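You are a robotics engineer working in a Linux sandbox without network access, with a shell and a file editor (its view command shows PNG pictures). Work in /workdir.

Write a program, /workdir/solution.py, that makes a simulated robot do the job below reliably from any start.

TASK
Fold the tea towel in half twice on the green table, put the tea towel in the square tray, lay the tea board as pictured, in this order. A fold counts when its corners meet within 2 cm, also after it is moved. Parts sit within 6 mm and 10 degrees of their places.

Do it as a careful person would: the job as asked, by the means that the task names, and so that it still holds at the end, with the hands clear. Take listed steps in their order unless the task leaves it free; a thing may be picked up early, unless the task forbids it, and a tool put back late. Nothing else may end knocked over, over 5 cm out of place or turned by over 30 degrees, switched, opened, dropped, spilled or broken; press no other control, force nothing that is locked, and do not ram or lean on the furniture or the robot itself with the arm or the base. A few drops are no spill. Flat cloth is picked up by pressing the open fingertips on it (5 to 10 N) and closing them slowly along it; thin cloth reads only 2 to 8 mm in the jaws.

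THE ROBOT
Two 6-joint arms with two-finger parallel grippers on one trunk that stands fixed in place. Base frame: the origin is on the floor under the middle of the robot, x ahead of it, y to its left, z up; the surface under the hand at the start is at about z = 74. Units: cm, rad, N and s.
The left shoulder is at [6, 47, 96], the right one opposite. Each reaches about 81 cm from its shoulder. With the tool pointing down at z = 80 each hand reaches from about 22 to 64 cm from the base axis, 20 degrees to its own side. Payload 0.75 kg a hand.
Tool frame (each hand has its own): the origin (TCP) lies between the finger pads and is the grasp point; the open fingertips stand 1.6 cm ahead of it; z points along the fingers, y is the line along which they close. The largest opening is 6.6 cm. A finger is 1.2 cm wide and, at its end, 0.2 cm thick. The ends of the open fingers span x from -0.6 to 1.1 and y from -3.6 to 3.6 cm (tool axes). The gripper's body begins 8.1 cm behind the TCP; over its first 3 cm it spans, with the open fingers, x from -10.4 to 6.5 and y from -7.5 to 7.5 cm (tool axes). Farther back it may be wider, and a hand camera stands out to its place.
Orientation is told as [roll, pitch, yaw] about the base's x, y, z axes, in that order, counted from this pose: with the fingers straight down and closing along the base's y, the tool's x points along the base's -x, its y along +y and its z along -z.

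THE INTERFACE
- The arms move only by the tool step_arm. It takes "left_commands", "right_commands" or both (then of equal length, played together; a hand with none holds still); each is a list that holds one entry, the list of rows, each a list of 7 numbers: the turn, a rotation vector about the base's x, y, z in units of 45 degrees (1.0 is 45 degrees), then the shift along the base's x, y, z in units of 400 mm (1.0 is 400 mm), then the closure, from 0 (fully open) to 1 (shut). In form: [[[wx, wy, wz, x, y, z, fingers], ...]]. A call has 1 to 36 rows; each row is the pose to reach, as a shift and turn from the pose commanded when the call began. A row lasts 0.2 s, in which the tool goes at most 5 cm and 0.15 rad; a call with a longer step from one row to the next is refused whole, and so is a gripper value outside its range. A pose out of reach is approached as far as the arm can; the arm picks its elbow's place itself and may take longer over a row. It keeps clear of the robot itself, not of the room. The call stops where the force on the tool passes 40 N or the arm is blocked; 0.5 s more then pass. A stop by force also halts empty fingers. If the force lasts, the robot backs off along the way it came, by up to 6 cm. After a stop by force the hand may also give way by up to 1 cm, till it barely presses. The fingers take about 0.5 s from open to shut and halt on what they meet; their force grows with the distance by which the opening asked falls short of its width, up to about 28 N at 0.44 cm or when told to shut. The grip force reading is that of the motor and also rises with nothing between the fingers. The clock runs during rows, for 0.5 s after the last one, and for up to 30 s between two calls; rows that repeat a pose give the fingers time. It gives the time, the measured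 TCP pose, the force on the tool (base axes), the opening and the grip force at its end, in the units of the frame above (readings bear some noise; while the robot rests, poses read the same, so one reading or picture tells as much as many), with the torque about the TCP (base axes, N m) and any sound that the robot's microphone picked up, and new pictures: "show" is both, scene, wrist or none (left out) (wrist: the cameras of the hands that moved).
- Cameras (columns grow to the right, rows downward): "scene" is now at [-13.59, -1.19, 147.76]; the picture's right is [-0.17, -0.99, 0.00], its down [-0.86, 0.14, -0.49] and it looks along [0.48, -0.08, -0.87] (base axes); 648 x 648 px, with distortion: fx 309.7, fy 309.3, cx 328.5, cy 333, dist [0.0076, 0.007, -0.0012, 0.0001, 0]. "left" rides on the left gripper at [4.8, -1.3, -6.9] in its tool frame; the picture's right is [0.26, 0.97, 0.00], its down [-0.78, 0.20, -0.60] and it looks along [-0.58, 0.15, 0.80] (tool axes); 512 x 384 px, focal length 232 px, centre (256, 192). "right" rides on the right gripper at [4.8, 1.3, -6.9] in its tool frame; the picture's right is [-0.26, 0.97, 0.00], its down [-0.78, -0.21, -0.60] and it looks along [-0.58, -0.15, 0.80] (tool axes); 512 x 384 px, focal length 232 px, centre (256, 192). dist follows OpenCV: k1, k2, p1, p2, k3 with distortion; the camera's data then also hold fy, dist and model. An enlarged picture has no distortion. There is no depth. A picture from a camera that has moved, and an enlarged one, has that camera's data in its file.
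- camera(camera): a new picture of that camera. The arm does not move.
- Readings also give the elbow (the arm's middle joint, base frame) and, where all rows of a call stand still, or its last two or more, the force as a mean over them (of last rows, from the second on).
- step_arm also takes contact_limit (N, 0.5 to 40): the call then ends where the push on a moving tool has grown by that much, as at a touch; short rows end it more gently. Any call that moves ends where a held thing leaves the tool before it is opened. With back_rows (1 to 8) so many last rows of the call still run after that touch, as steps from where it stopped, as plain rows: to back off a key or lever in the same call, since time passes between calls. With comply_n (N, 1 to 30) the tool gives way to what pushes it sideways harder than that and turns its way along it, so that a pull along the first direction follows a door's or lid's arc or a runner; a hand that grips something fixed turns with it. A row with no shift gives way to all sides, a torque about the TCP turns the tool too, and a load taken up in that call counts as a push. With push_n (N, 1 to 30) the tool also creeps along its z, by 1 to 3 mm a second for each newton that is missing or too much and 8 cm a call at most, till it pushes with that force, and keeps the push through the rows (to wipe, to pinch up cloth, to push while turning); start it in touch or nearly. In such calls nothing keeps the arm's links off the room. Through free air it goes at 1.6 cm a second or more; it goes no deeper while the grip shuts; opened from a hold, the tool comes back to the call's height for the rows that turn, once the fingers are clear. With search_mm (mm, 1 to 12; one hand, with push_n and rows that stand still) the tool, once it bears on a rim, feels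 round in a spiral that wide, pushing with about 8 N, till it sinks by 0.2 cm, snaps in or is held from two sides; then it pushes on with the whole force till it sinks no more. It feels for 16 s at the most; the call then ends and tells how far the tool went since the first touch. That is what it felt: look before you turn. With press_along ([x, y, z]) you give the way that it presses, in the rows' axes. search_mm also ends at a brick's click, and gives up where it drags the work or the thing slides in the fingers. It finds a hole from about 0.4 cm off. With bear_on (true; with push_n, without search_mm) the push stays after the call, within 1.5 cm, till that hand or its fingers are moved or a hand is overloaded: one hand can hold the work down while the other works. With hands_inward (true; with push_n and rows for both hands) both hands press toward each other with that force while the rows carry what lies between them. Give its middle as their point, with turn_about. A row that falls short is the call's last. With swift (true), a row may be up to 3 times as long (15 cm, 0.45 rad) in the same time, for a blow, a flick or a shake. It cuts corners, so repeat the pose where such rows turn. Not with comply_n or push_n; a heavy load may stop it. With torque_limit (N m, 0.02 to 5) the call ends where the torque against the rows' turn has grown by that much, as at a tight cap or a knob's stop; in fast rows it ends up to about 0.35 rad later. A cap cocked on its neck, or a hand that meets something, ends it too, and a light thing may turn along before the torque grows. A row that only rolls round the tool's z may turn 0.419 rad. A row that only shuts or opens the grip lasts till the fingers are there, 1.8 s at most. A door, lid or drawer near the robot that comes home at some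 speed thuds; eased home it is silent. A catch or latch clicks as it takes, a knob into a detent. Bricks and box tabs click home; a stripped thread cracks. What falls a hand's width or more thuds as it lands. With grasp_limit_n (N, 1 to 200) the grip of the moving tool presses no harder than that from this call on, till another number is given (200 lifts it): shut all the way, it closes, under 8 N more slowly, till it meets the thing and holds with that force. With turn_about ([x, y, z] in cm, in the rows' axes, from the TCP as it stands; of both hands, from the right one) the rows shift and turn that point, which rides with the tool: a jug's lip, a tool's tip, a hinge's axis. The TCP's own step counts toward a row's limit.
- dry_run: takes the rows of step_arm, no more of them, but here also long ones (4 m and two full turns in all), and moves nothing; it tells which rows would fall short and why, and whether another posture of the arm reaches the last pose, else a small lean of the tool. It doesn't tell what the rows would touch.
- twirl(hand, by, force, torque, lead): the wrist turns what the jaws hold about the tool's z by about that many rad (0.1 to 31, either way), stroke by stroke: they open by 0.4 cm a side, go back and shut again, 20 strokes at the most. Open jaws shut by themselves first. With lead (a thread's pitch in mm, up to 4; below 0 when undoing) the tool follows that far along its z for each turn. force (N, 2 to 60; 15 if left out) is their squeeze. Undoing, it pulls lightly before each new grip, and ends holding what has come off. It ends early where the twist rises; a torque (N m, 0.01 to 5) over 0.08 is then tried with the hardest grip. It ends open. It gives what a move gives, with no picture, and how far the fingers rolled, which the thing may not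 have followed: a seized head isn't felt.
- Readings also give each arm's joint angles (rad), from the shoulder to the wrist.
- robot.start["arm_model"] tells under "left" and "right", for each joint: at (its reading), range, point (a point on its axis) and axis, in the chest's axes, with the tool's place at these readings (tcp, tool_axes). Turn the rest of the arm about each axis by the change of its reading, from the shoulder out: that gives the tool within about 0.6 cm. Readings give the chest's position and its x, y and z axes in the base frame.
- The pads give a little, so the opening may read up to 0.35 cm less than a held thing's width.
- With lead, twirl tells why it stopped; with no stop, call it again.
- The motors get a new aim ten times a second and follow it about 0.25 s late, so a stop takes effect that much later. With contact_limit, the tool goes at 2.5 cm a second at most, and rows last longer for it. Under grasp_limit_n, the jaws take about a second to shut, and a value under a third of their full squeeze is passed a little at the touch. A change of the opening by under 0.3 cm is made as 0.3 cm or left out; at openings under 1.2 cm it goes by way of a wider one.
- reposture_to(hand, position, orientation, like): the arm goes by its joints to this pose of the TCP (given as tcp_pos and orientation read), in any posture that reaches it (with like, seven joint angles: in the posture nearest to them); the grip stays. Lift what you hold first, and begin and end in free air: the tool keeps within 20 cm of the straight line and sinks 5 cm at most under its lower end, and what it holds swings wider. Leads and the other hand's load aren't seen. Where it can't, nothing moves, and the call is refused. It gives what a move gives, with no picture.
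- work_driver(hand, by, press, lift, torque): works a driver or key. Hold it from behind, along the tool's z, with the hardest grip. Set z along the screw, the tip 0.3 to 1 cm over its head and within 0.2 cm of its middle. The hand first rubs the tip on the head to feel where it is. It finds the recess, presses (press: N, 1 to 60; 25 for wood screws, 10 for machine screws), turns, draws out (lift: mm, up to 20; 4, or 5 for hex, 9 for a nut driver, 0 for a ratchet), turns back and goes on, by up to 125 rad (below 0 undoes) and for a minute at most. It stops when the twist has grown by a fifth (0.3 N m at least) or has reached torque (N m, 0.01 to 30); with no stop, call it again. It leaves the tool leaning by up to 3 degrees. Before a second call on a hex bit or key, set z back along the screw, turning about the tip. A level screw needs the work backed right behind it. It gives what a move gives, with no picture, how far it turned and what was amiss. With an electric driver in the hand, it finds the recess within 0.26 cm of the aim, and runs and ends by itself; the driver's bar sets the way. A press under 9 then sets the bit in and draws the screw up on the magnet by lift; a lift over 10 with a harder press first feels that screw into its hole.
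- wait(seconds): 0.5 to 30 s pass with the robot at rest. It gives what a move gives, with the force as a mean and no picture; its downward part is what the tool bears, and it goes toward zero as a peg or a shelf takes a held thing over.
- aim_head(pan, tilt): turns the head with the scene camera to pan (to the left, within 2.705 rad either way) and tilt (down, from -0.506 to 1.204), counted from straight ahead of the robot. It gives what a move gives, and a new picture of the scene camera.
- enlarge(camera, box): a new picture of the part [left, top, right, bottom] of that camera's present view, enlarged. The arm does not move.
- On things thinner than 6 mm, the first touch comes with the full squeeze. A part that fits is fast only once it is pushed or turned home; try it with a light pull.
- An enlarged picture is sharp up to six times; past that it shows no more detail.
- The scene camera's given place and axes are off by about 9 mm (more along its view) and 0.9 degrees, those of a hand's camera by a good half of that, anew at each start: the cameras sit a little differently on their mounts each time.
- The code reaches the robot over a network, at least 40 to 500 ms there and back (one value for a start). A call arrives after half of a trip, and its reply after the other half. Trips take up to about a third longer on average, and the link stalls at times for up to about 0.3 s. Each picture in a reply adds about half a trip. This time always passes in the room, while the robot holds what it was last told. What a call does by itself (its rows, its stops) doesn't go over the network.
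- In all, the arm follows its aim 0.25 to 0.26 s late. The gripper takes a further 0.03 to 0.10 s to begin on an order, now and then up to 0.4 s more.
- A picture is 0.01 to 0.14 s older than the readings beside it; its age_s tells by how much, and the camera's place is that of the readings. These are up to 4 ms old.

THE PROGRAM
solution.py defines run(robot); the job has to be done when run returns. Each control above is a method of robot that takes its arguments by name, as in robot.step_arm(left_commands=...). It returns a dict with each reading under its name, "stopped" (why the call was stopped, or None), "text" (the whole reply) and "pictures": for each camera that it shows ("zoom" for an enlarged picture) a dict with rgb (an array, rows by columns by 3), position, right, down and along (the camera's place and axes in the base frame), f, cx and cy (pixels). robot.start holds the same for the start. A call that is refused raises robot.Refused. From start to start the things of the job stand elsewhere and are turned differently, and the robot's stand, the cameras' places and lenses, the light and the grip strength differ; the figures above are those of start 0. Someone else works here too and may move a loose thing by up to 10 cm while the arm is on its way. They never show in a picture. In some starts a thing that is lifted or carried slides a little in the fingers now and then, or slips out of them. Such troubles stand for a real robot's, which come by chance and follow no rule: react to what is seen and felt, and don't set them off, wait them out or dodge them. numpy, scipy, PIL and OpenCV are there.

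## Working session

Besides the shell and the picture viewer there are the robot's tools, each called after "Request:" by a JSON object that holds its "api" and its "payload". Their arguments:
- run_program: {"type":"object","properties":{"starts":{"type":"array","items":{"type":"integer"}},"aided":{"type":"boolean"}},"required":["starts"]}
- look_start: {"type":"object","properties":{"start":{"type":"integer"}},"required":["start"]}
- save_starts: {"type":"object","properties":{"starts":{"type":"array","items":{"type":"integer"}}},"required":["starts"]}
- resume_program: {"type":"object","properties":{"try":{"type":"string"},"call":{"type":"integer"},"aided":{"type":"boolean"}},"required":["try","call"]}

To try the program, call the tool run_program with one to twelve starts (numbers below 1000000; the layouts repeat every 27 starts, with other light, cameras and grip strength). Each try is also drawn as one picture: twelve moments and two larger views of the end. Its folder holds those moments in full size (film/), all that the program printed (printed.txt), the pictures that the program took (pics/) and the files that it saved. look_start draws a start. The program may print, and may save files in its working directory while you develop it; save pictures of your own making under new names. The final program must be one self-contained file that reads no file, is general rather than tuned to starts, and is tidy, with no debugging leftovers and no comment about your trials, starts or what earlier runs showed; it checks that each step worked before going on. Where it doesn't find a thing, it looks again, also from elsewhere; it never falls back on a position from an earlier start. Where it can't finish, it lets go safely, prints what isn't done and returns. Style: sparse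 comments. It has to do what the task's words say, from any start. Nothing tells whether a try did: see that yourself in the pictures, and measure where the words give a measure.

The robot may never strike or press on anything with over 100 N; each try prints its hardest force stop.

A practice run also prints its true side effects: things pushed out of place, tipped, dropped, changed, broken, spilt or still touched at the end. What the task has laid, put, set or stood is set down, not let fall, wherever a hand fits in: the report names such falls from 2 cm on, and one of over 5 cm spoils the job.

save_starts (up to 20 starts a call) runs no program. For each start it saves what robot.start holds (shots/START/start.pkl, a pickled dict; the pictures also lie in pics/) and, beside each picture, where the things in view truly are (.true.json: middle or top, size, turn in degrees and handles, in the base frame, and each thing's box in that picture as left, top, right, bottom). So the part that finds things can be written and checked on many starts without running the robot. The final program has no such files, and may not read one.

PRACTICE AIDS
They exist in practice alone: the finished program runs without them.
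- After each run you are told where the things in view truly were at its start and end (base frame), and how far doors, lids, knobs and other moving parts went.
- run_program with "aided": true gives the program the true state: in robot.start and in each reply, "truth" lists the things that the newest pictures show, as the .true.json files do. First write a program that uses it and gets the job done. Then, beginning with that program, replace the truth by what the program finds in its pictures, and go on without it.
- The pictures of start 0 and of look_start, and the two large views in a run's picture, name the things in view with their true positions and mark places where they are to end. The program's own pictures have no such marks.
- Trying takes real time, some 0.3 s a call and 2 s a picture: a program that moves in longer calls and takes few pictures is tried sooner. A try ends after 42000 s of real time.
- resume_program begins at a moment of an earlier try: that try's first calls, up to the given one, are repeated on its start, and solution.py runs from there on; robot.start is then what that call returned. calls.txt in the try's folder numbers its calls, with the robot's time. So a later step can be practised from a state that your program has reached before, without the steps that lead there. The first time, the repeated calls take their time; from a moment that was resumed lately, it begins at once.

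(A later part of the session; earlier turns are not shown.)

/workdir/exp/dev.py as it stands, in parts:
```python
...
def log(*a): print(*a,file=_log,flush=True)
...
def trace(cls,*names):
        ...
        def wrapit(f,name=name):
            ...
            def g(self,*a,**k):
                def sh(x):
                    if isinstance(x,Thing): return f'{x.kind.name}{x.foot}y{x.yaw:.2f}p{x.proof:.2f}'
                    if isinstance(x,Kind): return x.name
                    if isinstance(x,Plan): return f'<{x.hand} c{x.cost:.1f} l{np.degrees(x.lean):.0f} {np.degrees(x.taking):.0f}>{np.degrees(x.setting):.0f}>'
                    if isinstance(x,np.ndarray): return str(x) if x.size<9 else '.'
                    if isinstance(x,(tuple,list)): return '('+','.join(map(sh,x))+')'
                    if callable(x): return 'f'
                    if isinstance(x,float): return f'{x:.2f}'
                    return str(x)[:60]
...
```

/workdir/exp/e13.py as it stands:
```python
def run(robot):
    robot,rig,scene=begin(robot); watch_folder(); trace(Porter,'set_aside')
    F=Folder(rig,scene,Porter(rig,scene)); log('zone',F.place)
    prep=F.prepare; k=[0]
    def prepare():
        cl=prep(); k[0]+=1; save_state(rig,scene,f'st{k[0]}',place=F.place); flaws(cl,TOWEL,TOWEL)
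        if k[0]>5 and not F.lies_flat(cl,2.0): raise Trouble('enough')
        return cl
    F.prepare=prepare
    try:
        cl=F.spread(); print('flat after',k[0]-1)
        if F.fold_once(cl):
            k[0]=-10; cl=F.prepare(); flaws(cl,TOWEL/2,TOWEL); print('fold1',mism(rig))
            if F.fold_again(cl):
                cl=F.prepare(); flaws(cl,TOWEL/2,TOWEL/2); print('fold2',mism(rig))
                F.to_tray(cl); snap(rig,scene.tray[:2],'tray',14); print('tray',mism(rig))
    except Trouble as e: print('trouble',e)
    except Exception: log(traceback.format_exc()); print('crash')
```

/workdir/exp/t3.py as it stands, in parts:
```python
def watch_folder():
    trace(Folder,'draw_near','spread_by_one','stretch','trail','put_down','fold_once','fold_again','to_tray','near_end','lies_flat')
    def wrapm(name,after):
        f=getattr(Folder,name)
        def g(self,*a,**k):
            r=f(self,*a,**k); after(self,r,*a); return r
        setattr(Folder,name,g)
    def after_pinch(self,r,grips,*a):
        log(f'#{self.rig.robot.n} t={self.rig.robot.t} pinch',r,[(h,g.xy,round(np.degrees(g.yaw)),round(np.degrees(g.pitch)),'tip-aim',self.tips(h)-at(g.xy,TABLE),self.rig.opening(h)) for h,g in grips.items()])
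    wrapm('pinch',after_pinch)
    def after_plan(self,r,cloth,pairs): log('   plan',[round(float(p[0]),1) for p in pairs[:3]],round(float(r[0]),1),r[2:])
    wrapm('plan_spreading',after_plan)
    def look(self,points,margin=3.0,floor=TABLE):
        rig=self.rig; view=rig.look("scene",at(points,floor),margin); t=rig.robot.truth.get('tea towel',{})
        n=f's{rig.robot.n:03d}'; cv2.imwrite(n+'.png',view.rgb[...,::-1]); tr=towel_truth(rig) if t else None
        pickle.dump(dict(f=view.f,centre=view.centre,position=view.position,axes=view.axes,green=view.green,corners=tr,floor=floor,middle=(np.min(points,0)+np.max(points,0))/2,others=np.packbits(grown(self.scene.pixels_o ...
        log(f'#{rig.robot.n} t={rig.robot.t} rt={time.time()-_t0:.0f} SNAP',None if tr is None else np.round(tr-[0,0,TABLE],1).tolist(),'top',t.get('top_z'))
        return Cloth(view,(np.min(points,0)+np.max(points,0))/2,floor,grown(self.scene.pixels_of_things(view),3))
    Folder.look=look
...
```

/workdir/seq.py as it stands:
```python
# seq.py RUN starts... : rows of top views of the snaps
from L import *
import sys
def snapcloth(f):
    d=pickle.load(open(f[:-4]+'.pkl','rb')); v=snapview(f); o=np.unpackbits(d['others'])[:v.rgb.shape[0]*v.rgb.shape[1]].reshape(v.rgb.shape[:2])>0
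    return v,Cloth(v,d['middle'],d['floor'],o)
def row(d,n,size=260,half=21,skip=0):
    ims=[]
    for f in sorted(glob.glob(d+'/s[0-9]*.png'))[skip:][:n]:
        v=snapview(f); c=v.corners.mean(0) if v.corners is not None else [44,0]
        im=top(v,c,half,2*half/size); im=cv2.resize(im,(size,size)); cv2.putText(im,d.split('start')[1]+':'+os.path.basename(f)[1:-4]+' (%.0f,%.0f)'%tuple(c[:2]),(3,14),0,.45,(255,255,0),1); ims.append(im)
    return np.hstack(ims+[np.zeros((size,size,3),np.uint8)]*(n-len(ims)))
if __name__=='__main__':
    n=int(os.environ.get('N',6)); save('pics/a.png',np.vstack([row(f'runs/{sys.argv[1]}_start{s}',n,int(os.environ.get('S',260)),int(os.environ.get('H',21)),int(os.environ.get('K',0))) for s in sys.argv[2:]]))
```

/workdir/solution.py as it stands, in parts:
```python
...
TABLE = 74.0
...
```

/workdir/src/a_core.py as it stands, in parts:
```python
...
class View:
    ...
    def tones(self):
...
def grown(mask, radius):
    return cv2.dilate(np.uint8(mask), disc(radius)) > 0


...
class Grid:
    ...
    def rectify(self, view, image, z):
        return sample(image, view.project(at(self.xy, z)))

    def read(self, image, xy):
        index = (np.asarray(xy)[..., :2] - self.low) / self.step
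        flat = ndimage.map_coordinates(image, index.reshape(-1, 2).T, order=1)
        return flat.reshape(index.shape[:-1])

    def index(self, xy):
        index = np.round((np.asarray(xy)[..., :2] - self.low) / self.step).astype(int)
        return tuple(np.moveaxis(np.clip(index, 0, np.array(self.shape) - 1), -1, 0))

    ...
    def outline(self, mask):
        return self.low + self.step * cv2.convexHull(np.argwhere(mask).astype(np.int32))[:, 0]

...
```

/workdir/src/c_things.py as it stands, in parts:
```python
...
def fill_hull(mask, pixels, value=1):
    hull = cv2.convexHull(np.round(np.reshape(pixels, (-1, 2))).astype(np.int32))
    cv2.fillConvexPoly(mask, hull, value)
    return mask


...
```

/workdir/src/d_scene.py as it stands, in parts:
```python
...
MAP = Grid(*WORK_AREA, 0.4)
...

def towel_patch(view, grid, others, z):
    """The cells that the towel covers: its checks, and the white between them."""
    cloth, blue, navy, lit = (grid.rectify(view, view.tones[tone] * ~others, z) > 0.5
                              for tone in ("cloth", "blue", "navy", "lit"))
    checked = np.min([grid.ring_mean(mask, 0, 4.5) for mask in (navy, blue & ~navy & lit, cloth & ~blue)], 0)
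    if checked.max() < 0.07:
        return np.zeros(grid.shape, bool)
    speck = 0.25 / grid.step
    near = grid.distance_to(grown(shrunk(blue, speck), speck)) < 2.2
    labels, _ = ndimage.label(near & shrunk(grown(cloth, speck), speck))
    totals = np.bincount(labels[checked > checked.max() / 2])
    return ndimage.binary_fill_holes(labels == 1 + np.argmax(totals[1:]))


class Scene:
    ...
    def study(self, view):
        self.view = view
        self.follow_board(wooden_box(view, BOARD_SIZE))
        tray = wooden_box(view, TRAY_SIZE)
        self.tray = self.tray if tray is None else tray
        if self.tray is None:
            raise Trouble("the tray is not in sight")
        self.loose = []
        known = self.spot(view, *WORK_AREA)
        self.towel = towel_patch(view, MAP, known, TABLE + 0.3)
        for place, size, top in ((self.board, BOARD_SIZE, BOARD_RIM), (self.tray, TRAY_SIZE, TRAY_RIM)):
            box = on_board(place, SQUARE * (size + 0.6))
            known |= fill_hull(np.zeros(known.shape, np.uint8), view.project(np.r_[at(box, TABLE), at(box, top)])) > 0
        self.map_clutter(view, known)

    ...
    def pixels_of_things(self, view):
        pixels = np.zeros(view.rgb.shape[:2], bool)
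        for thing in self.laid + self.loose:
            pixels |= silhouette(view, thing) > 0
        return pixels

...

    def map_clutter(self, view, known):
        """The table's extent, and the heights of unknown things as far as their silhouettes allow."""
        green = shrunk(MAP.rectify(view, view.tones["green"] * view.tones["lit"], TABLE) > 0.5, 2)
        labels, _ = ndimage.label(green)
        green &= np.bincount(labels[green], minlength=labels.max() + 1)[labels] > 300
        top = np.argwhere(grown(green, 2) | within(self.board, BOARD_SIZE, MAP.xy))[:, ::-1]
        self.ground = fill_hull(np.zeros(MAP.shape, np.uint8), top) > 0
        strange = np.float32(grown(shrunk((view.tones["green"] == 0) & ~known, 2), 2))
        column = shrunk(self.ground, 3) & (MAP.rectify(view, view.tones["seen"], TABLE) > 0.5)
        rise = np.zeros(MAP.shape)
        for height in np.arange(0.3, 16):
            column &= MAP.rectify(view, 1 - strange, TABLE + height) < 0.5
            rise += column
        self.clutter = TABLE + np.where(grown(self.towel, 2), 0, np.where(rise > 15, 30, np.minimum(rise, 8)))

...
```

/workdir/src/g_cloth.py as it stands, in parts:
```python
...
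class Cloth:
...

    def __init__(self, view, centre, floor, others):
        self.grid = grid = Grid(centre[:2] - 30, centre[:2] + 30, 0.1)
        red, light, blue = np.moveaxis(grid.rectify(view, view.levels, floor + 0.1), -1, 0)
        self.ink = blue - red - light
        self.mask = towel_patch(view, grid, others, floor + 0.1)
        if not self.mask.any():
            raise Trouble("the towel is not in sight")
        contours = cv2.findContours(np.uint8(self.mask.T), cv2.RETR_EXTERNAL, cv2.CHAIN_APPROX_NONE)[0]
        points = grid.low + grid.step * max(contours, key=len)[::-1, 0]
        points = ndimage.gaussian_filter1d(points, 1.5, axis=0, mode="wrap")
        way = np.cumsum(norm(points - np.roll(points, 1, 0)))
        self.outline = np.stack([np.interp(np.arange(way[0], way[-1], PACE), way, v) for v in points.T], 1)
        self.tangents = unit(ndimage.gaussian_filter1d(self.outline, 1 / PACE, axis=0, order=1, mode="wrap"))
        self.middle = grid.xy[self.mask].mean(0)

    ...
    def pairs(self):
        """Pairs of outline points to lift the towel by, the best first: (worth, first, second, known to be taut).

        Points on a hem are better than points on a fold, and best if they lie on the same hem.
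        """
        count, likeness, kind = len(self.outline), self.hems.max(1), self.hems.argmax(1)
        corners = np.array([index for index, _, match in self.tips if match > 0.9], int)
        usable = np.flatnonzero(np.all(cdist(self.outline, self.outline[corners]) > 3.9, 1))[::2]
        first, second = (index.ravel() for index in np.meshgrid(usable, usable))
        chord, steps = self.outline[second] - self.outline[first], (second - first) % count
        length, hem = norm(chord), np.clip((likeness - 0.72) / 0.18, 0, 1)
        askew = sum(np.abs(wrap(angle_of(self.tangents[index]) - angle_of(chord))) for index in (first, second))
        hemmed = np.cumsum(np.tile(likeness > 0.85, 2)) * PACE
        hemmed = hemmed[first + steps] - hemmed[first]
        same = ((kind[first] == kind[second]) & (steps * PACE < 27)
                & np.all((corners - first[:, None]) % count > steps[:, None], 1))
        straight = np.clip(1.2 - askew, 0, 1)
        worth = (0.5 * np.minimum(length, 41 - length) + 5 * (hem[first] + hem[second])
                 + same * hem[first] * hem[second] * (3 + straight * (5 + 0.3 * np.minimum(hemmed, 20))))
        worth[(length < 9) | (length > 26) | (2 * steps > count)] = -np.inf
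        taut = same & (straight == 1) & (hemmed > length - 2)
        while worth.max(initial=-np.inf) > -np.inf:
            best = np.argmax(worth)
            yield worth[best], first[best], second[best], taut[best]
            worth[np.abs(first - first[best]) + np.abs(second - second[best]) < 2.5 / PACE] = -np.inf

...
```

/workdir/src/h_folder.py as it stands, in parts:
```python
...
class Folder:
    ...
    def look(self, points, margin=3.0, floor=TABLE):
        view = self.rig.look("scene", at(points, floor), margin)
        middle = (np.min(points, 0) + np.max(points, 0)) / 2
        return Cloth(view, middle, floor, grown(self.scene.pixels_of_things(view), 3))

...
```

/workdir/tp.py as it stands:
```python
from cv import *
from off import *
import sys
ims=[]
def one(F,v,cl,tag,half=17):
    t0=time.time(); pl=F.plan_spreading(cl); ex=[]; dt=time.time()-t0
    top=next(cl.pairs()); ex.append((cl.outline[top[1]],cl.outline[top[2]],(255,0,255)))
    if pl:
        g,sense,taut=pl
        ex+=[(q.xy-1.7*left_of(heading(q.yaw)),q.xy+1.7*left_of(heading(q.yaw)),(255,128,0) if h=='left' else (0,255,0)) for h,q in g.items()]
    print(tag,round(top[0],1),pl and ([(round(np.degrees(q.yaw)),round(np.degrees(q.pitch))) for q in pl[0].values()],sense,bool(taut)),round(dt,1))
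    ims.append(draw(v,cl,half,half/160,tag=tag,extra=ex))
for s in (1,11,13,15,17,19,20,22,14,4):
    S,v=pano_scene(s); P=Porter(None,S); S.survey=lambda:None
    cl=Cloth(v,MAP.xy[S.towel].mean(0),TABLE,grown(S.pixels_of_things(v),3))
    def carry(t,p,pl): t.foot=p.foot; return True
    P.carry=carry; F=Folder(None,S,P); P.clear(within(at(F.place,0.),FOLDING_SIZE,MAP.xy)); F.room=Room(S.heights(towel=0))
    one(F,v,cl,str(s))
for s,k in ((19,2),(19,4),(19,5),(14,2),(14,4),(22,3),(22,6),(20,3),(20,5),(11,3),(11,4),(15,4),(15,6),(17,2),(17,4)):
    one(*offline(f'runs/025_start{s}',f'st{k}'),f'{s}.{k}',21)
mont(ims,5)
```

View /workdir/pics/a.png

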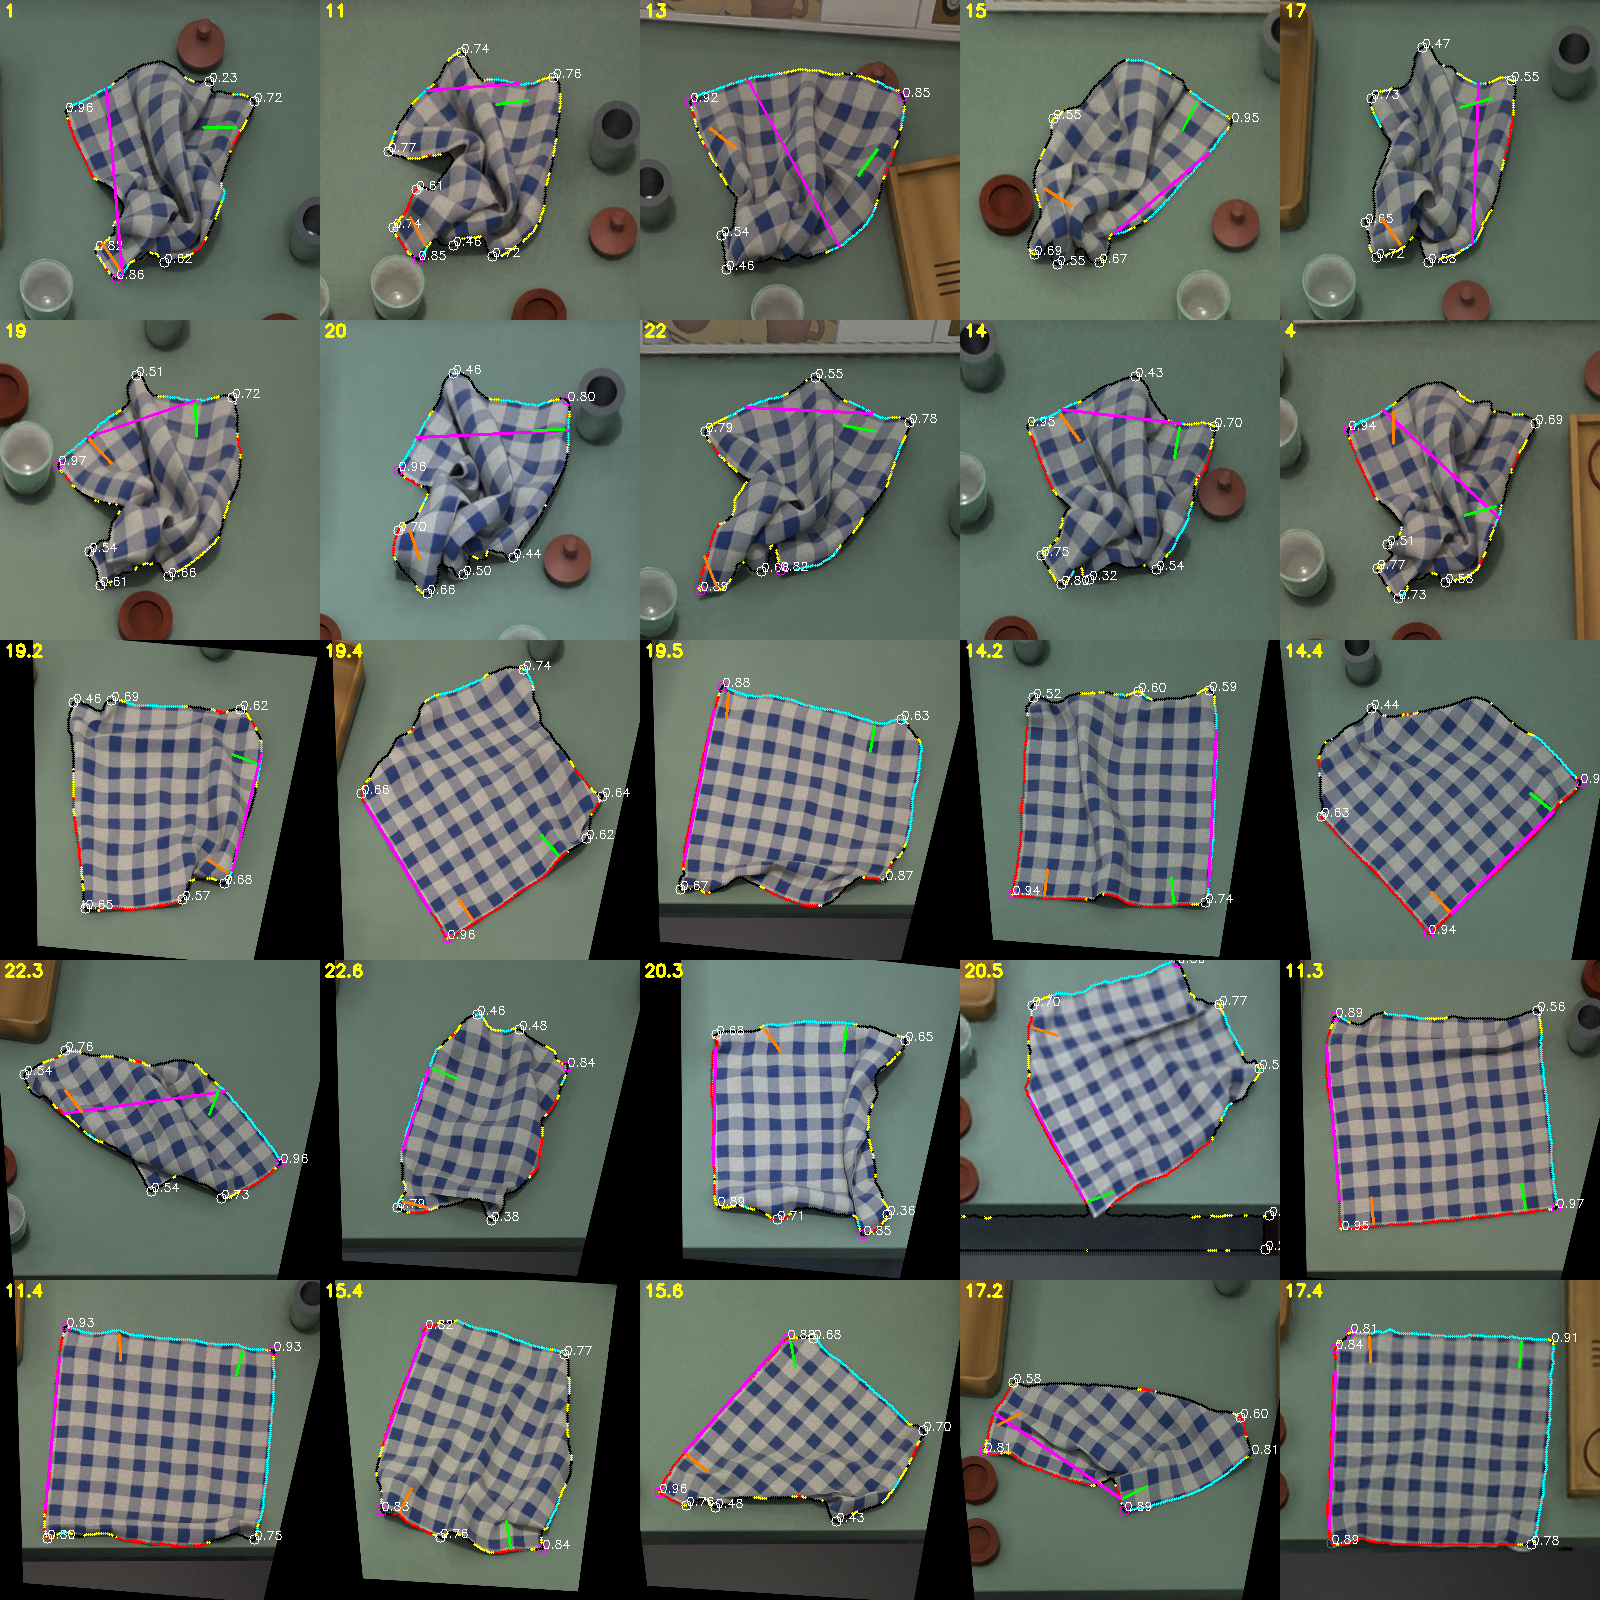

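```bash
cd /workdir; python3 - <<'E'
p='src/g_cloth.py'; s=open(p).read()
s=s.replace('''        corners = np.array([index for index, _, match in self.tips if match > 0.9], int)
        usable = np.flatnonzero(np.all(cdist(self.outline, self.outline[corners]) > 3.9, 1))[::2]
        first, second = (index.ravel() for index in np.meshgrid(usable, usable))
''','''        corners, tips = (np.array([index for index, _, match in self.tips if match > least], int) for least in (0.9, 0.72))
        cramped = 4 - np.min(cdist(self.outline, self.outline[tips]), 1, initial=4)
        first, second = np.mgrid[:count:2, :count:2].reshape(2, -1)
''')
s=s.replace('''        worth = (0.5 * np.minimum(length, 41 - length) + 5 * (hem[first] + hem[second])
''','''        alone = 5 * hem - 1.2 * cramped
        worth = (0.5 * np.minimum(length, 41 - length) + alone[first] + alone[second]
''')
s=s.replace('''    def __init__(self, view, centre, floor, others):''','''    def __init__(self, view, centre, floor, others, ground):''')
s=s.replace("towel_patch(view, grid, others, floor + 0.1)","towel_patch(view, grid, others, ground[MAP.index(grid.xy)], floor + 0.1)")
open(p,'w').write(s)
p='src/d_scene.py'; s=open(p).read()
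s=s.replace('''def towel_patch(view, grid, others, z):''','''def towel_patch(view, grid, others, ground, z):''')
s=s.replace('''    cloth, blue, navy, lit = (grid.rectify(view, view.tones[tone] * ~others, z) > 0.5
''','''    cloth, blue, navy, lit = (ground & (grid.rectify(view, view.tones[tone] * ~others, z) > 0.5)
''')
s=s.replace('''        self.towel = towel_patch(view, MAP, known, TABLE + 0.3)
''','''        self.ground = self.table_top(view)
        self.towel = towel_patch(view, MAP, known, self.ground, TABLE + 0.3)
''')
s=s.replace('''    def map_clutter(self, view, known):
        """The table's extent, and the heights of unknown things as far as their silhouettes allow."""
        green''','''    def table_top(self, view):
        green''')
s=s.replace('''        self.ground = fill_hull(np.zeros(MAP.shape, np.uint8), top) > 0
''','''        return fill_hull(np.zeros(MAP.shape, np.uint8), top) > 0

    def map_clutter(self, view, known):
        """The heights of unknown things, as far as their silhouettes allow."""
''')
open(p,'w').write(s)
p='src/h_folder.py'; s=open(p).read()
s=s.replace("grown(self.scene.pixels_of_things(view), 3))","grown(self.scene.pixels_of_things(view), 3), self.scene.ground)")
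open(p,'w').write(s)
E
sed -i 's/grown(self.scene.pixels_of_things(view),3))$/grown(self.scene.pixels_of_things(view),3),self.scene.ground)/' exp/t3.py
sed -i "s/trace(Folder,'draw_near',/trace(Folder,/; s/def after_plan(self,r,cloth,pairs): .*/def after_plan(self,r,cloth): log('   plan',round(float(next(cloth.pairs())[0]),1),r and r[1:])\n    wrapm('stretch',lambda self,r:log('   span',round(self.span(),1),[self.rig.reading[h+'_ft_force'] for h in HANDS]))/; s/ground=1//" exp/t3.py
sed -i "s/floor=floor,middle/floor=floor,ground=np.packbits(self.scene.ground),middle/" exp/t3.py
sed -i "s/return v,Cloth(v,d\['middle'\],d\['floor'\],o)/g=np.unpackbits(d['ground'])[:MAP.xy[...,0].size].reshape(MAP.shape)>0 if 'ground' in d else np.ones(MAP.shape,bool)\n    return v,Cloth(v,d['middle'],d['floor'],o,g)/" seq.py
sed -i 's/grown(S.pixels_of_things(v),3))/grown(S.pixels_of_things(v),3),S.ground)/' tp.py cv.py
sed -i "s/if isinstance(x,Kind): return x.name/if isinstance(x,Kind): return x.name\n                    if isinstance(x,Cloth): return ''/" exp/dev.py
cat > lg.sh <<'E'
#!/bin/bash
# lg.sh RUN start...
r=$1; shift
for s in "$@"; do echo == $s; grep -v -e adjust -e '^scene' -e gauge -e STATE -e set_aside -e lies_flat ${X:+-e "$X"} runs/${r}_start$s/log.txt | sed 's/array//g; s/np.float64//g; s/np.True_/T/; s/np.False_/F/; s/ rt=[0-9]*//; s/  */ /g' | cut -c1-${W:-200}; done
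E
chmod +x lg.sh; python3 tp.py | tr '\n' ';' | cut -c1-600; grep -n "look\b\|Cloth(" exp/t3.py | cut -c1-200;  ./build.sh exp/t3.py exp/e13.py
```

```text
1 17.4 ([(327, 48), (74, 22)], 1, False) 0.2;11 19.5 ([(321, 36), (80, 36)], 1, False) 0.1;13 20.1 ([(309, 48), (57, 12)], 1, False) 0.8;15 21.3 ([(332, 22), (66, 42)], 1, False) 0.2;17 16.4 ([(-54, 36), (198, -30)], -1, False) 0.4;19 21.8 ([(312, 48), (92, 30)], 1, False) 0.1;20 20.0 ([(-74, 36), (178, -30)], -1, False) 0.1;22 22.2 ([(-69, 48), (169, -30)], -1, False) 0.8;14 19.3 ([(307, 42), (80, 36)], 1, False) 0.1;4 17.3 ([(269, 48), (17, 22)], 1, False) 0.1;19.2 23.7 ([(-34, 48), (160, 12)], -1, False) 0.1;19.4 31.2 ([(-57, 22), (132, 36)], -1, True) 0.4;19.5 33.5 ([(266, 30), (80, 12)], 
14:    def look(self,points,margin=3.0,floor=TABLE):
15:        rig=self.rig; view=rig.look("scene",at(points,floor),margin); t=rig.robot.truth.get('tea towel',{})
19:        return Cloth(view,(np.min(points,0)+np.max(points,0))/2,floor,grown(self.scene.pixels_of_things(view),3),self.scene.ground)
20:    Folder.look=look
```

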